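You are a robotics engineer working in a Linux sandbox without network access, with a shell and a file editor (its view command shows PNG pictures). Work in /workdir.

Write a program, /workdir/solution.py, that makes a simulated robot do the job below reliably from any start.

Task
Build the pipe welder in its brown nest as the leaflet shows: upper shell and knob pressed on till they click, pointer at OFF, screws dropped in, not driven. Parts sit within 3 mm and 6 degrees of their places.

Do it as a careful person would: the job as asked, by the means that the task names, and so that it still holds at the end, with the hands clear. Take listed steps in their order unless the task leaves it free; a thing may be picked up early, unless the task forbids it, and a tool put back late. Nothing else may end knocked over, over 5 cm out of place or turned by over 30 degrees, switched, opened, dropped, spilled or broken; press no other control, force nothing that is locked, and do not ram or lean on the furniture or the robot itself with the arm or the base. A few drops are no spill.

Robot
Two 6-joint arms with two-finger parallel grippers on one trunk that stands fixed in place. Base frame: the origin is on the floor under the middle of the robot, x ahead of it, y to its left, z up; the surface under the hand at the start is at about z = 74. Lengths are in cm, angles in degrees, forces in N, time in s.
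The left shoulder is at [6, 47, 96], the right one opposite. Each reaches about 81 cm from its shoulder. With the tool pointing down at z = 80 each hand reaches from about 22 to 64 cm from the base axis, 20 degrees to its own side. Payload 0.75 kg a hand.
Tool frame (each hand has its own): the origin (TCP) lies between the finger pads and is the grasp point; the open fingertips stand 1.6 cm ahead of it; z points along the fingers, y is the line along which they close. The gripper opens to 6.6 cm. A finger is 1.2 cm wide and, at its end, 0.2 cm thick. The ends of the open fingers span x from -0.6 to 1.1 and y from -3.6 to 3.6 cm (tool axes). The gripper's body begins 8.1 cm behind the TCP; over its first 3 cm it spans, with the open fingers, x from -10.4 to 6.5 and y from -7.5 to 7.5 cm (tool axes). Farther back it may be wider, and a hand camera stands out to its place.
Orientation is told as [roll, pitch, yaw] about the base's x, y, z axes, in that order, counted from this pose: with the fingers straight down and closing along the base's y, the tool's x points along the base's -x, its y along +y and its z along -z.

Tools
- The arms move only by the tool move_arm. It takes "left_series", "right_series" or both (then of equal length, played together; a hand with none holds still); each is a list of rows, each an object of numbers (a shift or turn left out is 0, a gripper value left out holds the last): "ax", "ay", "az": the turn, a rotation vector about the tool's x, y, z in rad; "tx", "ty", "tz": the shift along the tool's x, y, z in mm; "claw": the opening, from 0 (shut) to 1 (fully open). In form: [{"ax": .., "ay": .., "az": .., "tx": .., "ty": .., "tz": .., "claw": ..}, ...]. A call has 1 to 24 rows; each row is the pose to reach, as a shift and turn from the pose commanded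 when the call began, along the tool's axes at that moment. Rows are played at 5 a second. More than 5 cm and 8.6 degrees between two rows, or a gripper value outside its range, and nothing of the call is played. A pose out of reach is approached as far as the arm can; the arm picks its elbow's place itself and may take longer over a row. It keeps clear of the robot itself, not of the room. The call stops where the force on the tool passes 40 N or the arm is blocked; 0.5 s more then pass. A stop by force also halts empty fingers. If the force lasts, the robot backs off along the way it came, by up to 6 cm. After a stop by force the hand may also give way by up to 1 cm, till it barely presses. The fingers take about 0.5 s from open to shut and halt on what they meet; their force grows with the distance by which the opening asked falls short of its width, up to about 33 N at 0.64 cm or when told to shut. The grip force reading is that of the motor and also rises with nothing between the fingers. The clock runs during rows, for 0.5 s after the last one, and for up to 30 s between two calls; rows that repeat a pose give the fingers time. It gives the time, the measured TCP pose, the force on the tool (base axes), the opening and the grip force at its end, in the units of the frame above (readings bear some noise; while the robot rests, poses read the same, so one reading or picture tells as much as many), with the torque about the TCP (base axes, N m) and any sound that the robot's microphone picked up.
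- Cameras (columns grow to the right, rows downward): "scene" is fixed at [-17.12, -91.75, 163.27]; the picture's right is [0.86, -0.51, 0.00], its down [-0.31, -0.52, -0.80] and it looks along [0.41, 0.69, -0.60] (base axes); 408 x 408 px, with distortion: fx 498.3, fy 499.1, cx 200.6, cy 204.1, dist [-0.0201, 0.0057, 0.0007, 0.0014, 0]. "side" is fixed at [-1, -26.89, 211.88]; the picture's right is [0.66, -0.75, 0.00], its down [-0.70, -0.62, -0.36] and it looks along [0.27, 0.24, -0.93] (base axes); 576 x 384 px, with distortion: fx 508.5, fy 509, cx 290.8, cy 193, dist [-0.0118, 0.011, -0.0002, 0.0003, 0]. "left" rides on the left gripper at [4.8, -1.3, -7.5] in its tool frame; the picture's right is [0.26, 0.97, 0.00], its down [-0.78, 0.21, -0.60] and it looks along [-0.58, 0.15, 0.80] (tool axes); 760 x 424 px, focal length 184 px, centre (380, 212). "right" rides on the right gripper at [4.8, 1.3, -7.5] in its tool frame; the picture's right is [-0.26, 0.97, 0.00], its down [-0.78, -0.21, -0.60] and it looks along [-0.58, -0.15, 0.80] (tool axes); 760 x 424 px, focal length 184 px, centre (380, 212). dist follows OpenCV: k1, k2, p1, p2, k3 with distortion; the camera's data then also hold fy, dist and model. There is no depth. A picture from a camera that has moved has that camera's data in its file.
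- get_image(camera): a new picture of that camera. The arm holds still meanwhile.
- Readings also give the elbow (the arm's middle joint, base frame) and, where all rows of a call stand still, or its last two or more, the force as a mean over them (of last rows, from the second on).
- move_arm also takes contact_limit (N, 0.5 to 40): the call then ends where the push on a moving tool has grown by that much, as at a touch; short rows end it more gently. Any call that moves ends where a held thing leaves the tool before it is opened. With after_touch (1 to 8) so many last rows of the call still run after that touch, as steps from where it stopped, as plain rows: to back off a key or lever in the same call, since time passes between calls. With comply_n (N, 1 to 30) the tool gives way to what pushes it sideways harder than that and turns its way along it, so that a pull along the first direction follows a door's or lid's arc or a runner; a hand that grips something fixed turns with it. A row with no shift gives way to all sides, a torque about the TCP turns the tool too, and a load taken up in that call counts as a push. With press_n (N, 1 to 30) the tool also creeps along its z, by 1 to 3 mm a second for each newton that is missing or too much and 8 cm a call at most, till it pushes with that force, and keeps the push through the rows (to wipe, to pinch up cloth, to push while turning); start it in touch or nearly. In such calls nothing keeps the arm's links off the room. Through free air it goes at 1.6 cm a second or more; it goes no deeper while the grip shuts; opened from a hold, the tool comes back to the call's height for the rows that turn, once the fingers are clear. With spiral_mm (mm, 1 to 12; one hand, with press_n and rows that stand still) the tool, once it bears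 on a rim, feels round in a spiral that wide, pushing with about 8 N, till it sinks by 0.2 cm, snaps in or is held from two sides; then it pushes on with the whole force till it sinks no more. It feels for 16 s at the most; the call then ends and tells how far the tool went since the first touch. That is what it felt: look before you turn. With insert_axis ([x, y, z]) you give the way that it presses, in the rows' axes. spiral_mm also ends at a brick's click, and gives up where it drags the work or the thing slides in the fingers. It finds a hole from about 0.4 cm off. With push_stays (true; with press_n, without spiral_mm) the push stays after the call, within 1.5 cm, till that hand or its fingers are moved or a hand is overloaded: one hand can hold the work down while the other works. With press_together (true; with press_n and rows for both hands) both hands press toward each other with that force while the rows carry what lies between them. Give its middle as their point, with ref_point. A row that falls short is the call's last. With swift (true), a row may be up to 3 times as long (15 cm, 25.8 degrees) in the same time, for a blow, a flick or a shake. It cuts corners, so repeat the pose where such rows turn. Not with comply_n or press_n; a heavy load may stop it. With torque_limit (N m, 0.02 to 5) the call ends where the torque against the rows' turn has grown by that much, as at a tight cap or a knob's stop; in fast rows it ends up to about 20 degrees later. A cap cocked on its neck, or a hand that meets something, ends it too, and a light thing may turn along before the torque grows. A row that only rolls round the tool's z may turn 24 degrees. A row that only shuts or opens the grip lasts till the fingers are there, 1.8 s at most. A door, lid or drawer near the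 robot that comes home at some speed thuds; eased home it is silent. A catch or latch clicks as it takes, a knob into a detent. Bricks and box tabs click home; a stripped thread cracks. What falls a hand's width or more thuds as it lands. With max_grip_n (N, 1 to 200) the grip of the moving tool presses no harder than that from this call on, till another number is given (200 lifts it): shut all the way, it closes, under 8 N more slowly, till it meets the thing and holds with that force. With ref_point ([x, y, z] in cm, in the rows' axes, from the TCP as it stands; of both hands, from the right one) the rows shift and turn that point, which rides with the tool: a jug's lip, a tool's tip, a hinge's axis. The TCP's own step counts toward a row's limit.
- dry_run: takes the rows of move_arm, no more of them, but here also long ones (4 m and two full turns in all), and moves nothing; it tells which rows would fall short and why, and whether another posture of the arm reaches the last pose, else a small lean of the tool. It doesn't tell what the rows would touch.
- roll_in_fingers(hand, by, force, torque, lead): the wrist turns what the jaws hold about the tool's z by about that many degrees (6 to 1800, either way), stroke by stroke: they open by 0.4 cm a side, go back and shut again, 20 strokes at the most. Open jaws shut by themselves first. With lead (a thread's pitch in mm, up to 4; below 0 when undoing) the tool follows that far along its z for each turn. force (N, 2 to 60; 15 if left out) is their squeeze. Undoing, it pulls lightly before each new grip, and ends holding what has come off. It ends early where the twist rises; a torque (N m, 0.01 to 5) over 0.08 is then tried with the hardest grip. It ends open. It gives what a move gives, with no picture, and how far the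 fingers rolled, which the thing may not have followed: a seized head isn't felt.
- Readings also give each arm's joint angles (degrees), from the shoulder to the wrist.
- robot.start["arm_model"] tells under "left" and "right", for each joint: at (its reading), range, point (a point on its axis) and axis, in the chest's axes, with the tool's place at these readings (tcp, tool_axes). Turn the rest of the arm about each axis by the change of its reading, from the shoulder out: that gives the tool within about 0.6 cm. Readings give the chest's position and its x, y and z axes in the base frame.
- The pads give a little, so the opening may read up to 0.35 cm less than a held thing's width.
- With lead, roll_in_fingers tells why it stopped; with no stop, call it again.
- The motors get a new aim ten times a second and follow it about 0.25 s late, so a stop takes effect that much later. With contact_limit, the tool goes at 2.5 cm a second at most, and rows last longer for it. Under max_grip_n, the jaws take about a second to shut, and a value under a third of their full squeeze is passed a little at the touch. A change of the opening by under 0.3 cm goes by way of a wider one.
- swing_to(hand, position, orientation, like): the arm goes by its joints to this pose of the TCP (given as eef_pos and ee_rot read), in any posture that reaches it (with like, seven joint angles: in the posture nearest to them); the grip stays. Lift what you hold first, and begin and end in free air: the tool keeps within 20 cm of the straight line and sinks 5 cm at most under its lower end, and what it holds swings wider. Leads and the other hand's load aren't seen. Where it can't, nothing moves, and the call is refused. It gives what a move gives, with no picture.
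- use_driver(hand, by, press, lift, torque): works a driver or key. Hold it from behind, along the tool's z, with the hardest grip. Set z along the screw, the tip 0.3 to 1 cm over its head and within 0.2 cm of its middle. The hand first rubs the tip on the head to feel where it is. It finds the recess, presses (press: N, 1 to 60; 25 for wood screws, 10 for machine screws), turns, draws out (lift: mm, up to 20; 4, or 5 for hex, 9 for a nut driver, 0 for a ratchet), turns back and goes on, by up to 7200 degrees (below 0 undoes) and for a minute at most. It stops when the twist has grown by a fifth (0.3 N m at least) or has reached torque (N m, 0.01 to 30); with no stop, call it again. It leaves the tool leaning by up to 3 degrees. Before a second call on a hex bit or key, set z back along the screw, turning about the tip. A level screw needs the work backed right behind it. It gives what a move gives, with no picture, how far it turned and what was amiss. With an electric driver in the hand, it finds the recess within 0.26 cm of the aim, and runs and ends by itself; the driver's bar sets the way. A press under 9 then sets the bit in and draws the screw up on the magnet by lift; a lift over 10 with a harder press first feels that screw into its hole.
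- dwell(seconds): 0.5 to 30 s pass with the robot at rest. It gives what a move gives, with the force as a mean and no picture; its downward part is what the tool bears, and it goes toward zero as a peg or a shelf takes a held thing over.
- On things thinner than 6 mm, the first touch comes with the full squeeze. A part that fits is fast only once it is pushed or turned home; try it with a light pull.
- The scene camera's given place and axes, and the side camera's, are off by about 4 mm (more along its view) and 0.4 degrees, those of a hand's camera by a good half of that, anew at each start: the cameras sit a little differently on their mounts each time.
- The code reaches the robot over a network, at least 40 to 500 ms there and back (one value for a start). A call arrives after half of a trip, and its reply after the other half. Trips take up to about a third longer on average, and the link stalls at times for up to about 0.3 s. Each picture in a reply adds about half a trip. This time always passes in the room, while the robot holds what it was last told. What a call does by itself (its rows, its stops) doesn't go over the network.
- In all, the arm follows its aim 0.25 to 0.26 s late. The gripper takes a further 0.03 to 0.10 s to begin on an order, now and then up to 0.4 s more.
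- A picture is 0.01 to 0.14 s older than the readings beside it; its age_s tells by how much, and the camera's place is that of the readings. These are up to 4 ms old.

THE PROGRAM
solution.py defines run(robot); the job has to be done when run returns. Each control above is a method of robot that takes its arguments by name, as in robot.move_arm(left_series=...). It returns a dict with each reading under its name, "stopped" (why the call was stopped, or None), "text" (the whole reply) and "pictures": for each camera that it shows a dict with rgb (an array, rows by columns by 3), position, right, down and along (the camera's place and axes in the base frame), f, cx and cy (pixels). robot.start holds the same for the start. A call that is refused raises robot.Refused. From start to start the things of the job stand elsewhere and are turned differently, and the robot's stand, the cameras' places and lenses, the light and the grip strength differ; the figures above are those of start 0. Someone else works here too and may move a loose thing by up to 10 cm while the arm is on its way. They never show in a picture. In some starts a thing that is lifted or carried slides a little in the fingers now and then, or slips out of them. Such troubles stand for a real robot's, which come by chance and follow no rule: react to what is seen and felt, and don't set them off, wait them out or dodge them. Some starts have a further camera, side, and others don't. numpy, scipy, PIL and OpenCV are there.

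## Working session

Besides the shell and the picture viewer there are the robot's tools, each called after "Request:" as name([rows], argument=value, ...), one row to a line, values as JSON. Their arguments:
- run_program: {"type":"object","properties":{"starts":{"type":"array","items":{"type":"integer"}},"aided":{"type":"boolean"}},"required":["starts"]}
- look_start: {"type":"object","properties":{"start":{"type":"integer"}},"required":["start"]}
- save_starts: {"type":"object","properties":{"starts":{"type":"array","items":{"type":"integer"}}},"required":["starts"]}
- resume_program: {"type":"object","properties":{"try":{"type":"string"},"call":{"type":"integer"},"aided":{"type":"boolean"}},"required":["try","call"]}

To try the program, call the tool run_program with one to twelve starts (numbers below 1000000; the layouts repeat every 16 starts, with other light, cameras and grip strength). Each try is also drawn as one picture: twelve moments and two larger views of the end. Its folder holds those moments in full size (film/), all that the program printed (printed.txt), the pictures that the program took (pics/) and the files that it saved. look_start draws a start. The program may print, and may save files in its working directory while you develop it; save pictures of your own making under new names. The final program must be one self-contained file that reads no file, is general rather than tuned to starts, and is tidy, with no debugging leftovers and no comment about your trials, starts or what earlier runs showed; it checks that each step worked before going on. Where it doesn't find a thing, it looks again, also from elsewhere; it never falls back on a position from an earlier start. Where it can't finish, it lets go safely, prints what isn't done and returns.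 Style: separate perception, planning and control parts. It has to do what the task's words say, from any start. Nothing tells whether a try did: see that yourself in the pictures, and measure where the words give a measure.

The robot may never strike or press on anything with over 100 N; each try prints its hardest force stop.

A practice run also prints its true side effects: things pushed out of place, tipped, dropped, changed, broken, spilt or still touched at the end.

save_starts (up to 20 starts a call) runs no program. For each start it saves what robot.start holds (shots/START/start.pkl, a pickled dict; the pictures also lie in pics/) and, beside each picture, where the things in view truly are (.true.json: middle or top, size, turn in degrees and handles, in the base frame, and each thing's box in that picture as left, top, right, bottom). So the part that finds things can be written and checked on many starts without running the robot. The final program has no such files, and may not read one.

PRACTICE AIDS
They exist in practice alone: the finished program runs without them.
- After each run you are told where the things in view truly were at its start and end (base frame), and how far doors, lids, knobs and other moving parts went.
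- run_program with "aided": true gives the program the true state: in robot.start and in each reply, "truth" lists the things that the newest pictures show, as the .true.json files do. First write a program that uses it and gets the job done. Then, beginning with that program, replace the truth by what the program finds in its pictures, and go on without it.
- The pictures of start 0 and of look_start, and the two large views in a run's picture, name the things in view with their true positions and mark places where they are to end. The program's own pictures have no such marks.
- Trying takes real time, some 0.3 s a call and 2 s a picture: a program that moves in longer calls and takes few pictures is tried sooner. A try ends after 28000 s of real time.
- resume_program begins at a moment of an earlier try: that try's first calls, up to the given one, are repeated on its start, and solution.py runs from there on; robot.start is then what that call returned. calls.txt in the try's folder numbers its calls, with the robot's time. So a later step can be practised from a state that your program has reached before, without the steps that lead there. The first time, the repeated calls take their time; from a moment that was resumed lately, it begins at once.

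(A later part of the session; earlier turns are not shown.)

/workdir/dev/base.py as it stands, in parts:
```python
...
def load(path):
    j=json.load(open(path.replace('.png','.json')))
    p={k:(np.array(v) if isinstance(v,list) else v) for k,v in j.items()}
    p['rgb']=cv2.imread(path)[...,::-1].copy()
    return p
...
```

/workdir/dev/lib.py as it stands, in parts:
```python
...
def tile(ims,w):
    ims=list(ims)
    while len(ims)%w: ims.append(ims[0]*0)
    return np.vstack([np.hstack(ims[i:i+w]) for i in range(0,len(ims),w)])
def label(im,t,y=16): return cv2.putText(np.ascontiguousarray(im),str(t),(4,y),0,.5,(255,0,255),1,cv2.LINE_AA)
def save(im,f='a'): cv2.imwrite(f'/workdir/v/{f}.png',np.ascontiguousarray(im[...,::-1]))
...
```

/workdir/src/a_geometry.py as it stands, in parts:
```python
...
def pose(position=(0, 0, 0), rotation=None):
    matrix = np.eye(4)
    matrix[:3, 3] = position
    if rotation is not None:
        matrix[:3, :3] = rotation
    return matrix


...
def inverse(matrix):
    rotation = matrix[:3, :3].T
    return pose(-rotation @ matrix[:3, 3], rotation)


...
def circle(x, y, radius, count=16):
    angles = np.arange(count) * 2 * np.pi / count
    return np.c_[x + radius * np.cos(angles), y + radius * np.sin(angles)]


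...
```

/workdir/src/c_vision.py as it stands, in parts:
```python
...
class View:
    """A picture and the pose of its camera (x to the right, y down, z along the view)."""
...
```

```bash
cd /workdir; cat src/c_vision.py dev/lib.py dev/base.py solution.py
```

```text
# ======================================================================================
# Perception: pictures, and fitting shapes to them
# ======================================================================================


class View:
    """A picture and the pose of its camera (x to the right, y down, z along the view)."""

    def __init__(self, picture, camera=None):
        self.rgb = picture["rgb"]
        self.focal = np.array([picture["f"], picture.get("fy", picture["f"])], float)
        self.centre = np.array([picture["cx"], picture["cy"]], float) - PIXEL_ORIGIN
        axes = nearest_rotation(np.array([picture["right"], picture["down"], picture["along"]]).T)
        self.camera = pose(picture["position"], axes) if camera is None else camera
        self.size = np.array(self.rgb.shape[1::-1])
        self.hidden = np.zeros(self.rgb.shape[:2], np.uint8)
        self.gain = np.ones(3)
        self._smooth = None

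    @property
    def eye(self):
        return self.camera[:3, 3]

    def local(self, points):
        return (np.asarray(points, float) - self.eye) @ self.camera[:3, :3]

    def project(self, points):
        local = self.local(points)
        return local[..., :2] / np.maximum(local[..., 2:], 0.3) * self.focal + self.centre

    def rays(self, pixels):
        """Directions through pixels, scaled to unit depth."""
        flat = (np.asarray(pixels, float) - self.centre) / self.focal
        return flat @ self.camera[:3, :2].T + self.camera[:3, 2]

    def on_level(self, pixels, z):
        rays = self.rays(pixels)
        return self.eye + rays * ((z - self.eye[2]) / np.minimum(rays[..., 2], -1e-3))[..., None]

    def usable(self, pixels, margin=2):
        """Which pixels lie in the picture and aren't covered by the fingers."""
        inside = ((pixels >= margin) & (pixels <= self.size - 1 - margin)).all(-1)
        whole = np.clip(np.rint(pixels), 0, self.size - 1).astype(int)
        return inside & (self.hidden[whole[..., 1], whole[..., 0]] == 0)

    def colours(self, pixels):
        if self._smooth is None:
            self._smooth = cv2.GaussianBlur(self.rgb.astype(np.float32), (0, 0), 0.6)
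        flat = pixels.reshape(-1, 2).astype(np.float32)
        padded = np.zeros((-(-max(len(flat), 1) // 256) * 256, 2), np.float32)
        padded[:len(flat)] = flat
        found = cv2.remap(self._smooth, padded.reshape(-1, 256, 2), None, cv2.INTER_LINEAR,
                          borderMode=cv2.BORDER_REPLICATE)
        return found.reshape(-1, 3)[:len(flat)].reshape(pixels.shape[:-1] + (3,)) / self.gain


PIXEL_ORIGIN = 0.5


def cast(solid, eye, rays):
    """For each ray from the eye, the first face of a solid that it meets (or -1) and how far along."""
    corners = solid.faces - eye
    levels = np.einsum("fk,fk->f", corners[:, 0], solid.normals)
    front = np.flatnonzero(levels < -1e-9)
    faces, depths = np.full(len(rays), -1), np.full(len(rays), np.inf)
    if not len(front) or not len(rays):
        return faces, depths
    corners = corners[front]
    walls = np.cross(np.roll(corners, -1, 1), corners).astype(np.float32)
    rays32 = rays.astype(np.float32)
    inside = rays32 @ walls[:, 0].T >= 0
    for side in (1, 2, 3):
        inside &= rays32 @ walls[:, side].T >= 0
    ray, face = np.nonzero(inside)
    face = front[face]
    depth = levels[face] / np.minimum(np.einsum("nk,nk->n", rays[ray], solid.normals[face]), -1e-9)
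    order = np.argsort(-depth)
    faces[ray[order]], depths[ray[order]] = face[order], depth[order]
    return faces, depths


def shaded(solid, faces):
    """The colours of faces as lit from above."""
    return solid.colours[faces] * (0.7 + 0.3 * solid.normals[faces, 2:])


class Outline:
    """Points on the edges of a solid that show in a view, with the contrast expected across each."""

    def __init__(self, view, solid, place, others=None, spacing=3.0):
        lines = apply(place, solid.lines)
        ends = view.project(lines)
        ahead = (view.local(lines)[..., 2] > 1.0).all(1)
        spans = np.minimum(np.linalg.norm(ends[:, 1] - ends[:, 0], axis=1), 900) * ahead / spacing
        marks = np.r_[0, np.cumsum(spans)]
        stops = np.arange(0.5, marks[-1])
        line = np.searchsorted(marks, stops) - 1
        share = np.clip((stops - marks[line]) / spans[line], 0.1 / (1 + spans[line]), 1 - 0.1 / (1 + spans[line]))
        points = lines[line, 0] + (lines[line, 1] - lines[line, 0]) * share[:, None]
        pixels = view.project(points)
        keep = view.usable(pixels)
        line, share, points, pixels = line[keep], share[keep], points[keep], pixels[keep]
        normals = unit(ends[line, 1] - ends[line, 0])[:, ::-1] * [1, -1]

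        world = solid.moved(place) if others is None else solid.moved(place) + others
        sides = pixels + np.array([-0.03, 0.03])[:, None, None] * normals
        faces, depths = (a.reshape(2, -1) for a in cast(world, view.eye, view.rays(sides.reshape(-1, 2))))
        depth = view.local(points)[:, 2]
        own = (faces >= 0) & (faces < len(solid.faces)) & (np.abs(depths - depth) < 0.06 + 0.002 * depth)
        depths = np.minimum(depths, 1e3)
        step = np.abs(depths[0] - depths[1]) > 0.12
        crease = np.einsum("nk,nk->n", *world.normals[faces]) < 0.8
        painted = np.abs(world.colours[faces[0]] - world.colours[faces[1]]).max(1) > 1
        keep = own.any(0) & (depths.min(0) > depth - 0.06 - 0.002 * depth) & (step | crease | painted)
        shades = shaded(world, faces) * np.where(step & ~painted & (depths > depths[::-1]), 0.8, 1.0)[..., None]

        self.line, self.share = line[keep], share[keep]
        self.points = apply(inverse(place), points[keep])
        self.normals = normals[keep]
        self.shades = shades[:, keep]
        self.open = faces[:, keep] < 0
        self.rim = ((faces < 0) | (faces >= len(solid.faces))).any(0)[keep]
        self.painted = painted[keep]

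    def __len__(self):
        return len(self.points)

    def slopes(self, view, place, offsets):
        """How strongly the picture changes as expected across each point, at offsets along its normal."""
        pixels = view.project(apply(place, self.points))
        along = self.normals[:, ::-1] * [1, -1]
        grid = pixels[:, None] + self.normals[:, None] * np.r_[offsets[0] - 0.5, offsets + 0.5][:, None]
        profile = sum(view.colours(grid + k * along[:, None]) for k in (-1, 0, 1)) / 3
        change = np.diff(profile, axis=1)
        contrast = self.shades[1] - self.shades[0]
        known = ~self.open.any(0) & (np.linalg.norm(contrast, axis=1) > 8)
        directed = np.einsum("nok,nk->no", change, unit(contrast))
        plain = np.linalg.norm(change, axis=2)
        slopes = np.where(known[:, None], np.maximum(directed, 0.3 * plain), plain)
        usable = view.usable(grid, 0)
        return pixels, slopes * (usable[:, 1:] & usable[:, :-1])

    def matches(self, view, place, reach):
        """Up to three edges in the picture near each point: their places along its normal, and strengths."""
        offsets = np.arange(-reach - 1.0, reach + 1.5)
        pixels, slopes = self.slopes(view, place, offsets)
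        before, middle, after = slopes[:, :-2], slopes[:, 1:-1], slopes[:, 2:]
        peaks = np.where((middle >= before) & (middle > after) & (before > 0) & (after > 0), middle, 0)
        finer = offsets[1:-1] + 0.5 * (after - before) / np.maximum(2 * middle - before - after, 1e-6)
        best = np.argsort(-peaks, axis=1)[:, :3]
        strengths = np.take_along_axis(peaks, best, 1)
        places = np.clip(np.take_along_axis(finer, best, 1), -reach - 1, reach + 1)
        return np.einsum("nk,nk->n", pixels, self.normals)[:, None] + places, strengths


def pick_matches(levels, places, strengths, tolerance):
    """For each point, the miss to its likeliest edge and the weight that this deserves."""
    misses = places - levels[:, None]
    worth = strengths ** 2 / (strengths ** 2 + WEAK_EDGE ** 2)
    worth = worth * np.sqrt(strengths / np.maximum(strengths.max(1, keepdims=True), 1e-6))
    weights = worth / (1 + (misses / tolerance) ** 2) ** 2
    best = weights.argmax(1)[:, None]
    return np.take_along_axis(misses, best, 1)[:, 0], np.take_along_axis(weights, best, 1)[:, 0]


WEAK_EDGE = 7.0
EDGE_NOISE = 1.2


def level_gradients(view, points, normals, pivot):
    """How the pixels of points move along their normals when their body is nudged about a pivot."""
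    local = view.local(points)
    scaled = normals * view.focal / local[:, 2:]
    by_shift = np.c_[scaled, -np.einsum("nk,nk->n", scaled, local[:, :2] / local[:, 2:])] @ view.camera[:3, :3].T
    return np.c_[by_shift, np.cross(points - pivot, by_shift)]


def belief(shift, turning, axes=None):
    """The information matrix of a pose known to within a shift and a turn (one value or three each)."""
    spreads = np.r_[np.broadcast_to(shift, 3), np.radians(np.broadcast_to(turning, 3))]
    frame = np.kron(np.eye(2), np.eye(3) if axes is None else axes[:3, :3])
    return frame @ np.diag(spreads ** -2.0) @ frame.T


class Fit:
    """A solid's pose as fitted to a view. support is the share of its edges that the picture bears out."""

    def __init__(self, view, solid, start, prior, others=None, reaches=(5, 3, 2), spacing=3.0, expected=None):
        expected = start if expected is None else expected
        self.place, self.information, self.support, self.count = start, prior, 0.0, 0
        for number, reach in enumerate(reaches):
            if number == 0 or reaches[number - 1] > 3:
                self.outline = outline = Outline(view, solid, self.place, others, spacing)
            if len(outline) < 6:
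                return
            places, strengths = outline.matches(view, self.place, reach)
            for tolerance in np.geomspace(reach, max(0.8, reach / 3), 5):
                points = apply(self.place, outline.points)
                levels = np.einsum("nk,nk->n", view.project(points), outline.normals)
                misses, weights = pick_matches(levels, places, strengths, tolerance)
                gradients = level_gradients(view, points, outline.normals, self.place[:3, 3])
                weighted = gradients.T * weights / EDGE_NOISE ** 2
                self.information = weighted @ gradients + prior
                pull = weighted @ misses + prior @ difference(self.place, expected)
                self.place = nudged(self.place, np.linalg.solve(self.information, pull))
        self.misses, self.weights = misses, weights
        self.support, self.count = float(weights.mean()), len(outline)


def slide(view, solid, place, reach, others=None, spacing=4.0):
    """Shifts a pose across the view, by up to reach pixels, to where its edges match the picture best."""
    outline = Outline(view, solid, place, others, spacing)
    if len(outline) < 6:
        return place, 0.0
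    span = int(reach * 1.42) + 2
    _, slopes = outline.slopes(view, place, np.arange(-span, span + 0.5))
    worth = slopes ** 2 / (slopes ** 2 + (2 * WEAK_EDGE) ** 2)
    worth = cv2.blur(cv2.dilate(worth.astype(np.float32), np.ones((1, 3))), (3, 1))
    steps = np.arange(-reach, reach + 0.5, 1.5)
    shifts = np.stack(np.meshgrid(steps, steps), -1).reshape(-1, 2)
    columns = np.rint(outline.normals @ shifts.T).astype(int) + span
    scores = np.take_along_axis(worth, columns, 1).mean(0)
    middle = apply(place, outline.points).mean(0)
    pixel = view.project(middle)
    old, new = unit(view.rays(np.array([pixel, pixel + shifts[scores.argmax()]])))
    return shifted(place, (new - old) * length(middle - view.eye)), float(scores.max())
"""exec all src modules into one namespace"""
import os
os.environ.setdefault('OPENBLAS_NUM_THREADS','1')
import glob,pickle,sys,time,json
for _f in sorted(glob.glob('/workdir/src/*.py')): exec(compile(open(_f).read(),_f,'exec'),globals())
np.set_printoptions(precision=3,suppress=True,linewidth=200)
def tile(ims,w):
    ims=list(ims)
    while len(ims)%w: ims.append(ims[0]*0)
    return np.vstack([np.hstack(ims[i:i+w]) for i in range(0,len(ims),w)])
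def label(im,t,y=16): return cv2.putText(np.ascontiguousarray(im),str(t),(4,y),0,.5,(255,0,255),1,cv2.LINE_AA)
def save(im,f='a'): cv2.imwrite(f'/workdir/v/{f}.png',np.ascontiguousarray(im[...,::-1]))
def Kmat(v): return np.array([[v.focal[0],0,v.centre[0]],[0,v.focal[1],v.centre[1]],[0,0,1]])
def ortho(v,frame,x0,x1,y0,y1,z,S,grid=True):
    """plane z of frame; image right = +x, up = +y"""
    o=apply(frame,[x0,y1,z]); H=Kmat(v)@v.camera[:3,:3].T@np.c_[frame[:3,0]/S,-frame[:3,1]/S,o-v.eye]
    im=cv2.warpPerspective(v.rgb,H,(int((x1-x0)*S),int((y1-y0)*S)),flags=cv2.INTER_CUBIC|cv2.WARP_INVERSE_MAP)
    return gridded(im,x0,x1,y0,y1,S) if grid else im
def gridded(im,x0,x1,y0,y1,S):
    im=np.ascontiguousarray(im)
    for x in range(int(np.ceil(x0)),int(x1)+1):
        cv2.putText(im,str(x),(int((x-x0)*S)-5,12),0,.4,(255,0,255),1)
        for y in range(int(np.ceil(y0)),int(y1)+1): cv2.drawMarker(im,(int(round((x-x0)*S)),int(round((y1-y)*S))),(0,0,255),0,5)
    for y in range(int(np.ceil(y0)),int(y1)+1): cv2.putText(im,str(y),(0,int((y1-y)*S)+4),0,.4,(255,0,255),1)
    return im
def crop(v,c,half,n,pts=(),gamma=1.0):
    """virtual camera aimed at c; pts = list of (world points, colour)"""
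    a=np.asarray(c)-v.eye; D=length(a); a=a/D; r=unit(-v.camera[:3,0]+a*(a@v.camera[:3,0])); d=np.cross(a,r); f=n/2*D/half
    K=np.array([[f,0,n/2],[0,f,n/2],[0,0,1]]); B=np.c_[r,d,a]
    im=cv2.warpPerspective(v.rgb,Kmat(v)@v.camera[:3,:3].T@B@np.linalg.inv(K),(n,n),flags=cv2.INTER_CUBIC|cv2.WARP_INVERSE_MAP)
    if gamma!=1: im=(255*(im/255.)**gamma).astype(np.uint8)
    for P,col in pts:
        if not len(P): continue
        u=(np.asarray(P)-v.eye)@B@K.T; u=u[:,:2]/u[:,2:]
        for x,y in u:
            if 0<=x<n and 0<=y<n: cv2.circle(im,(int(x*16),int(y*16)),12,col,-1,cv2.LINE_AA,4)
    return im
def edgepts(v,solid,place,others=None,spacing=1.5): return apply(place,Outline(v,solid,place,others,spacing).points)
def overlay(v,items,s=2):
    im=cv2.resize(v.rgb,None,fx=s,fy=s,interpolation=cv2.INTER_CUBIC)
    for P,col in items:
        if len(P):
            for x,y in (v.project(P)+.5)*s-.5:
                if abs(x)<5000 and abs(y)<5000: cv2.circle(im,(int(x*16),int(y*16)),10,col,-1,cv2.LINE_AA,4)
    return im[::-1,::-1].copy()
def truth(s):
    T={}
    for f in glob.glob(f'/workdir/shots/{s%16}/pics/*.true.json'):
        for t in json.load(open(f))['things']: T[t['name']]=t
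    return T
def goff(s): return np.array(truth(s)['mica shield']['centre'])-[58.4,-33,76]
def startof(s): return pickle.load(open(f'/workdir/shots/{s}/start.pkl','rb'))
import numpy as np, os, sys, time, pickle, json, cv2
from scipy.spatial.transform import Rotation as Rot
R0=np.diag([-1.,1,-1])
def rot_of(rpy): return Rot.from_euler('xyz',rpy,degrees=True).as_matrix()@R0
def rpy_of(R): return Rot.from_matrix(R@R0.T).as_euler('xyz',degrees=True)
def ortho(M):
    u,_,v=np.linalg.svd(M); return u@v
CAM={'left':(np.array([4.8,-1.3,-7.5]),ortho(np.array([[0.26,0.97,0],[-0.78,0.21,-0.60],[-0.58,0.15,0.80]]).T)),
'right':(np.array([4.8,1.3,-7.5]),ortho(np.array([[-0.26,0.97,0],[-0.78,-0.21,-0.60],[-0.58,-0.15,0.80]]).T))}
def Rz(d): return Rot.from_euler('z',d,degrees=True).as_matrix()
def Ry(d): return Rot.from_euler('y',d,degrees=True).as_matrix()
def Rx(d): return Rot.from_euler('x',d,degrees=True).as_matrix()
def load(path):
    j=json.load(open(path.replace('.png','.json')))
    p={k:(np.array(v) if isinstance(v,list) else v) for k,v in j.items()}
    p['rgb']=cv2.imread(path)[...,::-1].copy()
    return p
class Arm:
    def __init__(s,robot,hand):
        s.r=robot; s.h=hand; s.last=robot.start
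        s.p=np.array(s.last[hand+'_eef_pos'],float); s.R=rot_of(s.last[hand+'_ee_rot'])
    def meas(s): return np.array(s.last[s.h+'_eef_pos']),rot_of(s.last[s.h+'_ee_rot'])
    def swing(s,p,R):
        s.last=s.r.swing_to(hand=s.h,position=[float(x) for x in p],orientation=[float(x) for x in rpy_of(R)]); s.p=np.array(p,float); s.R=R
    def row(s,p,R,claw=None):
        t=s.R.T@(p-s.p)*10; a=Rot.from_matrix(s.R.T@R).as_rotvec()
        d=dict(zip(('tx','ty','tz','ax','ay','az'),map(float,[*t,*a])))
        if claw is not None: d['claw']=float(claw)
        return d
    def play(s,poses,**kw):
        s.last=s.r.move_arm(**{s.h+'_series':[s.row(*q) for q in poses]},**kw)
        s.p,s.R=np.array(poses[-1][0],float),poses[-1][1]
        return s.last
    def go(s,p,R=None,claw=None,step=3.0,hold=0,**kw):
        p=np.array(p,float); R=s.R if R is None else R
        rv=Rot.from_matrix(s.R.T@R).as_rotvec()
        n=int(max(1,np.ceil(np.linalg.norm(p-s.p)/step),np.ceil(np.degrees(np.linalg.norm(rv))/8)))
        poses=[(s.p+(p-s.p)*k/n,s.R@Rot.from_rotvec(rv*k/n).as_matrix(),claw) for k in range(1,n+1)]
        poses+=[poses[-1]]*hold
        for i in range(0,len(poses),24): s.play(poses[i:i+24],**kw)
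        return s.last
    def pic(s): return s.r.get_image(camera=s.h)
def ray(p,u,v):
    x=(u-p['cx'])/p['f']; y=(v-p['cy'])/p.get('fy',p['f'])
    return p['right']*x+p['down']*y+p['along']
def hit(p,u,v,z):
    d=ray(p,u,v); return p['position']+d*(z-p['position'][2])/d[2]
class Kin:
    IDX=[0,1,3,4,5,6]
    def __init__(s,m,chest=(0,0,96.)):
        s.at=np.array(m['at'])[s.IDX]; s.pt=np.array(m['point'])[s.IDX]+chest; a=np.array(m['axis'])[s.IDX]; s.ax=a/np.linalg.norm(a,axis=1)[:,None]
        s.tcp=np.array(m['tcp'])+chest; s.R=ortho(np.array(m['tool_axes']).T)
    def fk(s,q):
        R=np.eye(3); t=np.zeros(3); A=[];P=[]
        for i in range(6):
            A.append(R@s.ax[i]); P.append(R@s.pt[i]+t)
            Q=Rot.from_rotvec(s.ax[i]*np.radians(q[i]-s.at[i])).as_matrix()
            t=R@(s.pt[i]-Q@s.pt[i])+t; R=R@Q
        p=R@s.tcp+t; A=np.array(A);P=np.array(P)
        return p,R@s.R,np.vstack([np.cross(A,p-P).T,A.T])
    def ik(s,p,R,q):
        q=np.array(q,float)
        for _ in range(30):
            p0,Rr,J=s.fk(q); e=np.r_[p-p0,Rot.from_matrix(R@Rr.T).as_rotvec()]
            d=np.linalg.solve(J,e); q+=np.degrees(d)*min(1,.3/max(1e-9,abs(d).max()))
            if abs(d).max()<1e-7: break
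        return q
def qmeas(K,r,h):
    q=np.array(r[h+'_joint angles'])[K.IDX]; pm=np.array(r[h+'_eef_pos']); Rm=rot_of(r[h+'_ee_rot'])
    p,R,J=K.fk(q); J=J*np.pi/180
    e=np.r_[pm-p,Rot.from_matrix(Rm@R.T).as_rotvec()]
    W=np.r_[[1/.006]*3,[1/np.radians(.04)]*3]
    A=np.vstack([J*W[:,None],np.eye(6)/.03]); return q+np.linalg.lstsq(A,np.r_[e*W,np.zeros(6)],rcond=None)[0]
LIM=np.array([[-175,175],[-104,70],[2,178],[-175,175],[-105,126],[-175,175.]])
def reach(K,p,R,q0,margin=8):
    p0,Ra,_=K.fk(q0); rv=Rot.from_matrix(Ra.T@R).as_rotvec(); q=q0
    try:
        for k in range(1,9): q=K.ik(p0+(p-p0)*k/8,Ra@Rot.from_rotvec(rv*k/8).as_matrix(),q)
    except np.linalg.LinAlgError: return None
    pp,RR,_=K.fk(q)
    if np.linalg.norm(pp-p)>.01 or (q<LIM[:,0]+margin).any() or (q>LIM[:,1]-margin).any(): return None
    sh=K.pt[1]; w=p-20*R[:,2]
    if np.linalg.norm(w-sh)>59.6: return None
    return q
import sys; sys.path.insert(0,'/workdir/dev')
from lib import *
from base import Arm as A0
def run(robot):
    s=int(os.getcwd().split('start')[-1]); g=goff(s); rng=np.random.default_rng(s)
    A={h:A0(robot,h) for h in ('left','right')}; C={h:Chain(robot.start['arm_model'][h],robot.start['chest position']) for h in A}
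    park={'left':flat_pose(28,45,100,-5)@DOWN,'right':flat_pose(28,-45,100,5)@DOWN}
    for h in A: A[h].swing(park[h][:3,3],park[h][:3,:3])
    shots=[]
    def goto(h,T,claw):
        a=A[h]; c=C[h]; q0=c.solve(pose(a.p,a.R)); q1=c.solve(T); n=int(max(1,np.ceil(abs(q1-q0).max()/4.),np.ceil(length(T[:3,3]-a.p)/3),np.ceil(angle_between(T,pose(a.p,a.R))/6)))
        P=[c.forward(q0+(q1-q0)*k/n) for k in range(1,n+1)]; P=[(p[:3,3],p[:3,:3],claw) for p in P]; P+=P[-1:]*3
        for i in range(0,len(P),24): a.play(P[i:i+24])
        return q0,q1
    def shot(tag,h,T,claw):
        q0,q1=goto(h,T,claw); r=A[h].pic()
        shots.append((tag,h,r['pictures'][h],{k:v for k,v in A[h].last.items() if k not in('pictures','truth')},q0,q1))
    for h,pts in (('right',[(31,-29),(43,-29),(55,-29),(68,-29),(68,-7),(55,-5),(43,-4),(31,-4)]),('left',[(31,38),(45,38),(58,32),(58,12),(45,18),(31,16)])):
        c=C[h]
        for x,y in pts:
            P=g+[x,y,74.5]; az=c.bearing(P)
            for pitch in range(0,60,3):
                R=turn('z',az*.5)@DOWN; R=turn('z',az)@turn('y',-pitch)@turn('z',-az)@R
                T=shifted(R,P-apply(R,[4.8-25*np.sin(np.radians(8)),0,-7.5+25*np.cos(np.radians(8))]))
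                if c.reaches(T,2): break
            shot('survey',h,T,1.)
        k=0
        while k<10:
            P=g+[rng.uniform(34,52),rng.uniform(-25,5) if h=='right' else rng.uniform(-5,28),rng.uniform(84,88)]; az=c.bearing(P)
            T=pose(P)@turn('z',az)@turn('y',-rng.uniform(-12,30))@turn('x',rng.uniform(-12,12))@turn('z',rng.uniform(-120,120))@DOWN
            if c.reaches(T,1.5) and abs(c.solve(T)[5]-c.solve(pose(A[h].p,A[h].R))[5])<110: shot('cal',h,T,[0,.15,.3,.5,.75][k%5]); k+=1
        goto(h,park[h],1.)
    pickle.dump((robot.start['arm_model'],shots),open('data.pkl','wb'))
```

View /workdir/v/leaflet.png

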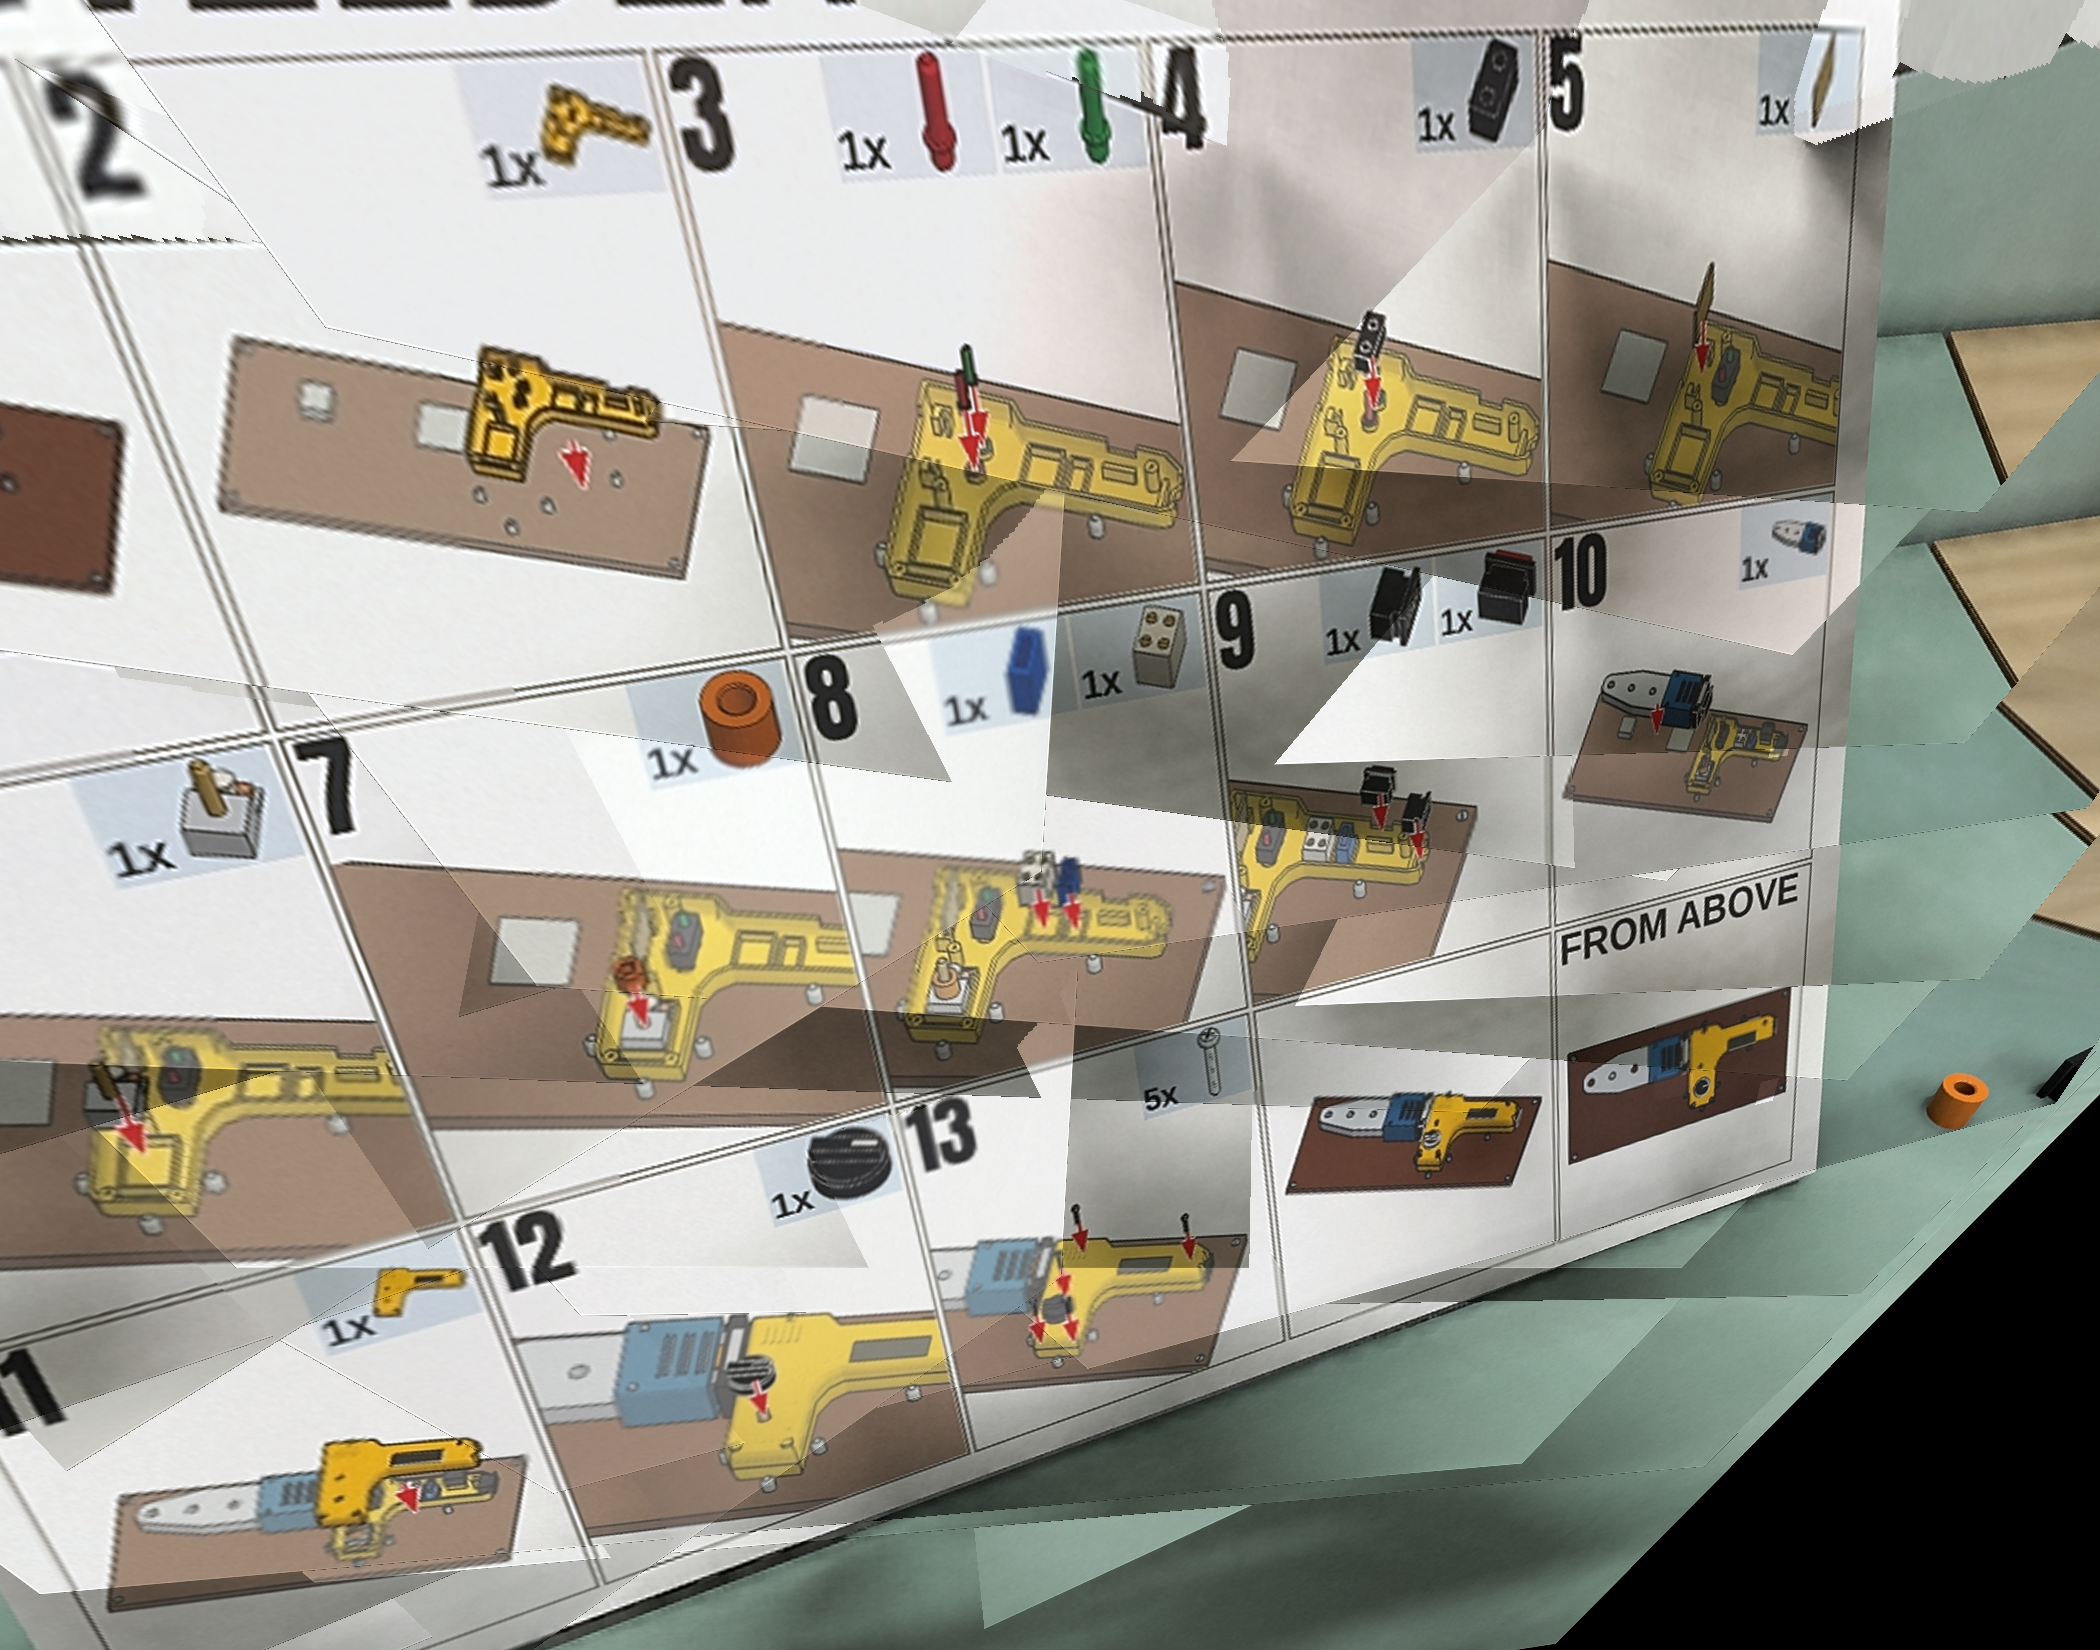

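```bash
cd /workdir; cat > dev/t1.py <<'E'
from lib import *
m,sh=pickle.load(open('/workdir/runs/012_start4/data.pkl','rb'))
for i,s in enumerate(sh): print(i,s[0],s[1],s[3][s[1]+'_eef_pos'],s[3][s[1]+'_ee_rot'],s[3][s[1]+'_finger_gap'])
print({k:v for k,v in sh[0][2].items() if k!='rgb'})
save(tile([label(sh[i][2]['rgb'][::-1,::-1],i) for i in (1,2,5,6,8,9,10,11)],2))
E
cd dev; python t1.py; cat ../shots/0/pics/000_side.true.json | head -c 1500
```

```text
0 survey right [32.1, -33.91, 91.39] [-0.3, 1.1, 13.7] 6.59
1 survey right [43.8, -33.9, 91.26] [-0.2, 1.0, 9.7] 6.59
2 survey right [56.0, -33.9, 91.09] [-0.1, 1.2, 7.6] 6.59
3 survey right [64.49, -34.87, 90.63] [1.4, -13.1, 5.7] 6.59
4 survey right [62.07, -15.56, 89.63] [7.1, -25.1, 13.6] 6.59
5 survey right [52.8, -11.74, 88.71] [2.9, -8.5, 18.3] 6.59
6 survey right [43.99, -8.39, 89.56] [-0.9, 1.7, 23.2] 6.59
7 survey right [32.21, -8.46, 90.19] [-1.1, 2.0, 28.1] 6.59
8 cal right [48.11, -25.15, 85.97] [10.3, -7.9, 22.0] 0.0
9 cal right [41.43, -6.71, 87.21] [-4.9, -10.5, 152.1] 1.01
10 cal right [43.02, -11.12, 86.11] [-8.8, 7.6, 146.1] 1.99
11 cal right [42.35, -9.96, 85.1] [5.5, -2.3, 110.4] 3.31
12 cal right [37.12, -16.51, 84.1] [9.0, 3.8, 155.7] 4.9
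13 cal right [49.49, -18.78, 86.31] [11.6, 9.5, 42.1] 0.0
14 cal right [48.27, -21.78, 83.69] [11.1, 3.0, 14.3] 1.01
15 cal right [42.69, -1.6, 86.63] [-4.4, 3.4, 124.2] 1.99
16 cal right [47.54, -11.51, 82.87] [-12.0, 3.1, 87.3] 3.31
17 cal right [43.13, -9.31, 82.39] [-3.3, -12.5, 45.5] 4.9
18 survey left [31.81, 33.08, 91.19] [0.3, 1.1, -14.8] 6.59
19 survey left [45.85, 32.78, 91.15] [0.3, 0.9, -9.9] 6.59
20 survey left [58.16, 27.4, 91.02] [-0.3, -1.6, -10.3] 6.59
21 survey left [54.54, 9.93, 90.64] [-5.4, -15.2, -18.3] 6.59
22 survey left [46.07, 12.8, 89.68] [0.8, 1.9, -20.5] 6.59
23 survey left [32.12, 10.64, 90.33] [1.0, 2.0, -27.7] 6.59
24 cal left [39.88, 10.88, 85.81] [8.3, -14.7, -115.0] 0.0
25 cal left [35.09, 3.03, 85.11] [3.6, 8.4, -59.6] 1.01
26 cal left [42.56, 9.88, 85.84] [9.8, -10.4, -131.9] 1.99
27 cal left [35.16, 21.07, 84.0] [-10.8, -25.6, -32.3] 3.31
28 cal left [48.39, 22.77, 86.18] [-20.6, -8.8, 31.3] 4.9
29 cal left [50.22, 13.08, 84.53] [-1.6, -15.3, -5.4] 0.0
30 cal left [47.19, 18.9, 84.92] [-3.4, -21.7, 6.7] 1.01
31 cal left [35.24, 10.93, 82.68] [12.6, -14.2, -53.2] 1.99
32 cal left [41.16, -5.12, 83.01] [18.5, 5.8, -144.5] 3.31
33 cal left [43.25, 12.38, 85.38] [17.3, 0.9, -108.0] 4.9
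{'position': array([ 27.25, -33.75,  98.9 ]), 'right': array([ 0.018,  1.   , -0.009]), 'down': array([ 0.812, -0.009,  0.583]), 'along': array([ 0.583, -0.018, -0.812]), 'f': 183.9, 'cx': 380.0, 'cy': 212.0, 'age_s': 0.041}
{"time_s": 0.0, "things": [{"name": "lower shell", "centre": [32.2, 34.4, 74.9], "size": [14.1, 11.1, 1.9], "yaw": -92.0, "tilt": 0, "foot_top_z": [74.0, 75.9], "box": [183, 125, 237, 164]}, {"name": "heater unit", "centre": [55.9, 24.5, 75.8], "size": [17.1, 5.5, 3.6], "yaw": 88.0, "tilt": 0, "foot_top_z": [74.0, 77.6], "box": [269, 96, 312, 138]}, {"name": "green indicator", "centre": [47.7, -21.6, 76.2], "size": [0.7, 0.7, 2.9], "yaw": -90.0, "tilt": 0, "foot_top_z": [74.8, 77.7]}, {"name": "red indicator", "centre": [47.7, -26.2, 76.2], "size": [0.7, 0.7, 2.9], "yaw": -90.0, "tilt": 0, "foot_top_z": [74.8, 77.7]}, {"name": "lamp keeper", "centre": [28.6, -10.1, 74.6], "size": [1.2, 2.6, 1.2], "yaw": -45.0, "tilt": 0, "foot_top_z": [74.0, 75.2], "box": [315, 254, 320, 264]}, {"name": "shaft bush", "centre": [42.8, -27.2, 74.6], "size": [1.4, 1.4, 1.2], "yaw": -102.0, "tilt": 0, "foot_top_z": [74.0, 75.2], "box": [395, 258, 402, 264]}, {"name": "dial thermostat", "centre": [55.0, -13.7, 76.1], "size": [2.0, 3.0, 4.2], "yaw": -174.0, "tilt": 0, "foot_top_z": [74.0, 78.2], "box": [381, 194, 393, 206]}, {"name": "terminal block", "centre": [63.6, -31.3, 75.0], "size": [1.6, 2.2, 2.0], "yaw": 81.0, "tilt": 0, "foot_top_z": [74.0, 76.0], "box": [449, 211, 461, 222]}, {"name": "blue capacitor", "centre": [35.0, -38.5, 75.0], "size": [0.8, 1.8, 2.0], "yaw": -126.0, "tilt": 0, "foot_top_z": [74.0, 76.0], "box": [411, 308, 420, 313]}, {"name": "rocker switch", "centre": [41.3, -18.4
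```

View /workdir/v/a.png

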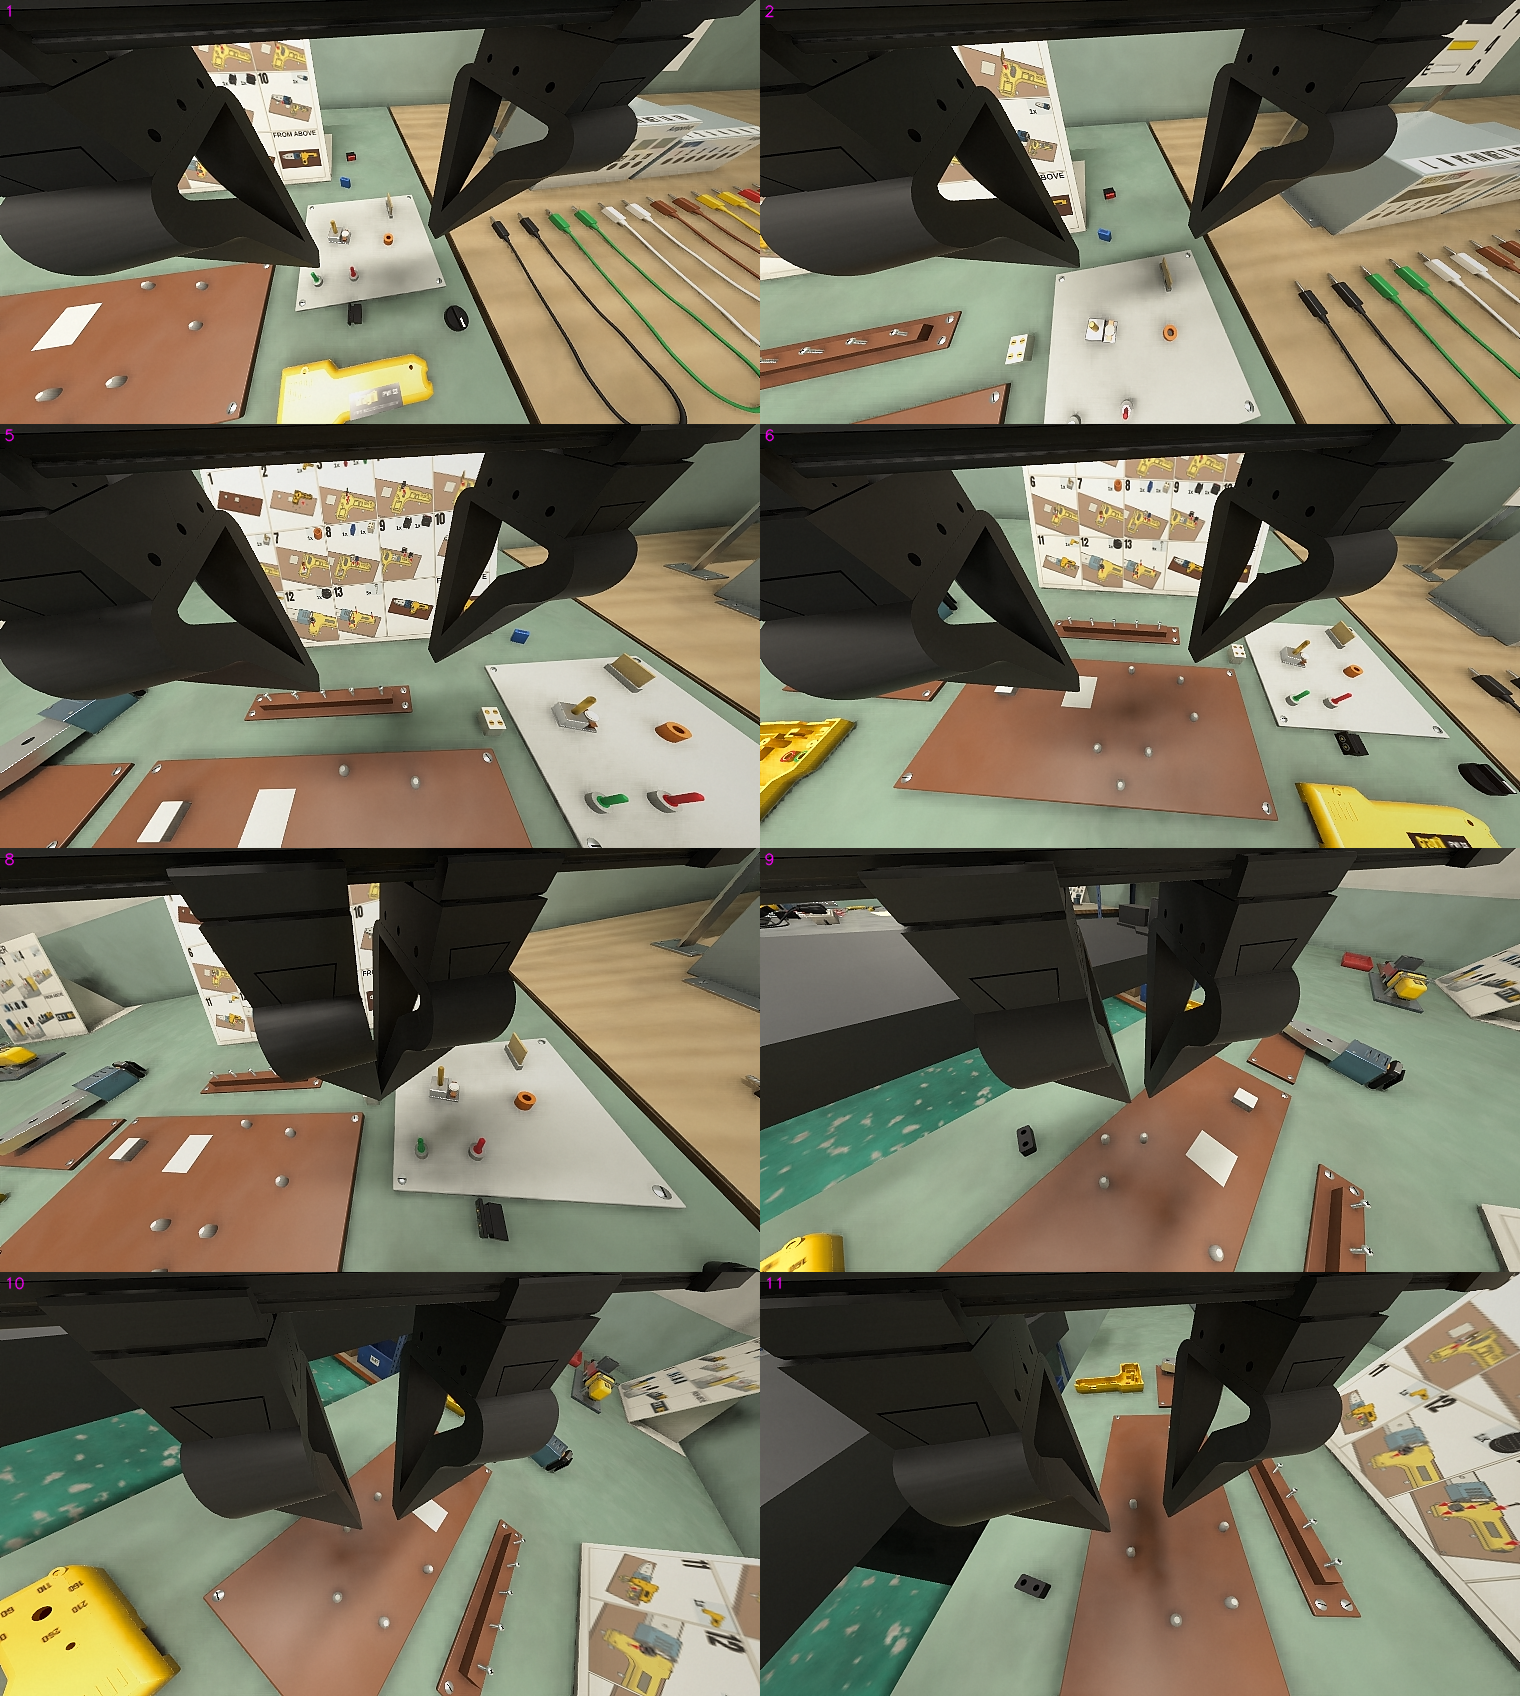

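```bash
cd /workdir; cat >> dev/lib.py <<'E'
def rot_rpy(rpy): return Rotation.from_euler('xyz',rpy,degrees=True).as_matrix()@np.diag([-1.,1,-1])
def tool_of(r,h): return pose(r[h+'_eef_pos'],rot_rpy(r[h+'_ee_rot']))
def data012(s): return pickle.load(open(f'/workdir/runs/012_start{s}/data.pkl','rb'))
def zoom(im,x0,x1,y0,y1,S,gamma=1.,step=10):
    """raw pixel crop with tick labels"""
    c=cv2.resize(im[y0:y1,x0:x1],None,fx=S,fy=S,interpolation=cv2.INTER_CUBIC)
    c=np.ascontiguousarray((255*(c/255.)**gamma).astype(np.uint8))
    for x in range(-(-x0//step)*step,x1,step):
        cv2.putText(c,str(x),(int((x-x0+.5)*S)-10,10),0,.35,(255,0,255),1)
        for y in range(-(-y0//step)*step,y1,step): cv2.circle(c,(int((x-x0+.5)*S),int((y-y0+.5)*S)),1,(255,0,255),-1)
    for y in range(-(-y0//step)*step,y1,step): cv2.putText(c,str(y),(0,int((y-y0+.5)*S)+4),0,.35,(255,0,255),1)
    return c
E
cat > dev/t1.py <<'E'
from lib import *
m,sh=data012(4)
for i in (0,5,8,9,18,24):
    s=sh[i]; v=View(s[2]); print(inverse(tool_of(s[3],s[1]))@v.camera)
save(tile([label(zoom(sh[i][2]['rgb'],290,480,140,330,4,.5,20),sh[i][3][sh[i][1]+'_finger_gap'],30) for i in (13,14,15,16,17,6)],3))
E
cd dev; python t1.py
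```

```text
[[-0.255 -0.776 -0.577  4.817]
 [ 0.967 -0.205 -0.152  1.265]
 [-0.    -0.597  0.802 -7.426]
 [ 0.     0.     0.     1.   ]]
[[-0.256 -0.775 -0.577  4.807]
 [ 0.967 -0.206 -0.152  1.253]
 [-0.001 -0.597  0.802 -7.439]
 [ 0.     0.     0.     1.   ]]
[[-0.256 -0.776 -0.576  4.803]
 [ 0.967 -0.205 -0.153  1.264]
 [ 0.    -0.596  0.803 -7.436]
 [ 0.     0.     0.     1.   ]]
[[-0.255 -0.775 -0.578  4.761]
 [ 0.967 -0.205 -0.152  1.293]
 [-0.    -0.598  0.802 -7.417]
 [ 0.     0.     0.     1.   ]]
[[ 0.257 -0.776 -0.576  4.734]
 [ 0.966  0.206  0.153 -1.193]
 [-0.    -0.596  0.803 -7.587]
 [ 0.     0.     0.     1.   ]]
[[ 0.258 -0.776 -0.576  4.815]
 [ 0.966  0.207  0.154 -1.196]
 [-0.    -0.596  0.803 -7.584]
 [ 0.     0.     0.     1.   ]]
```

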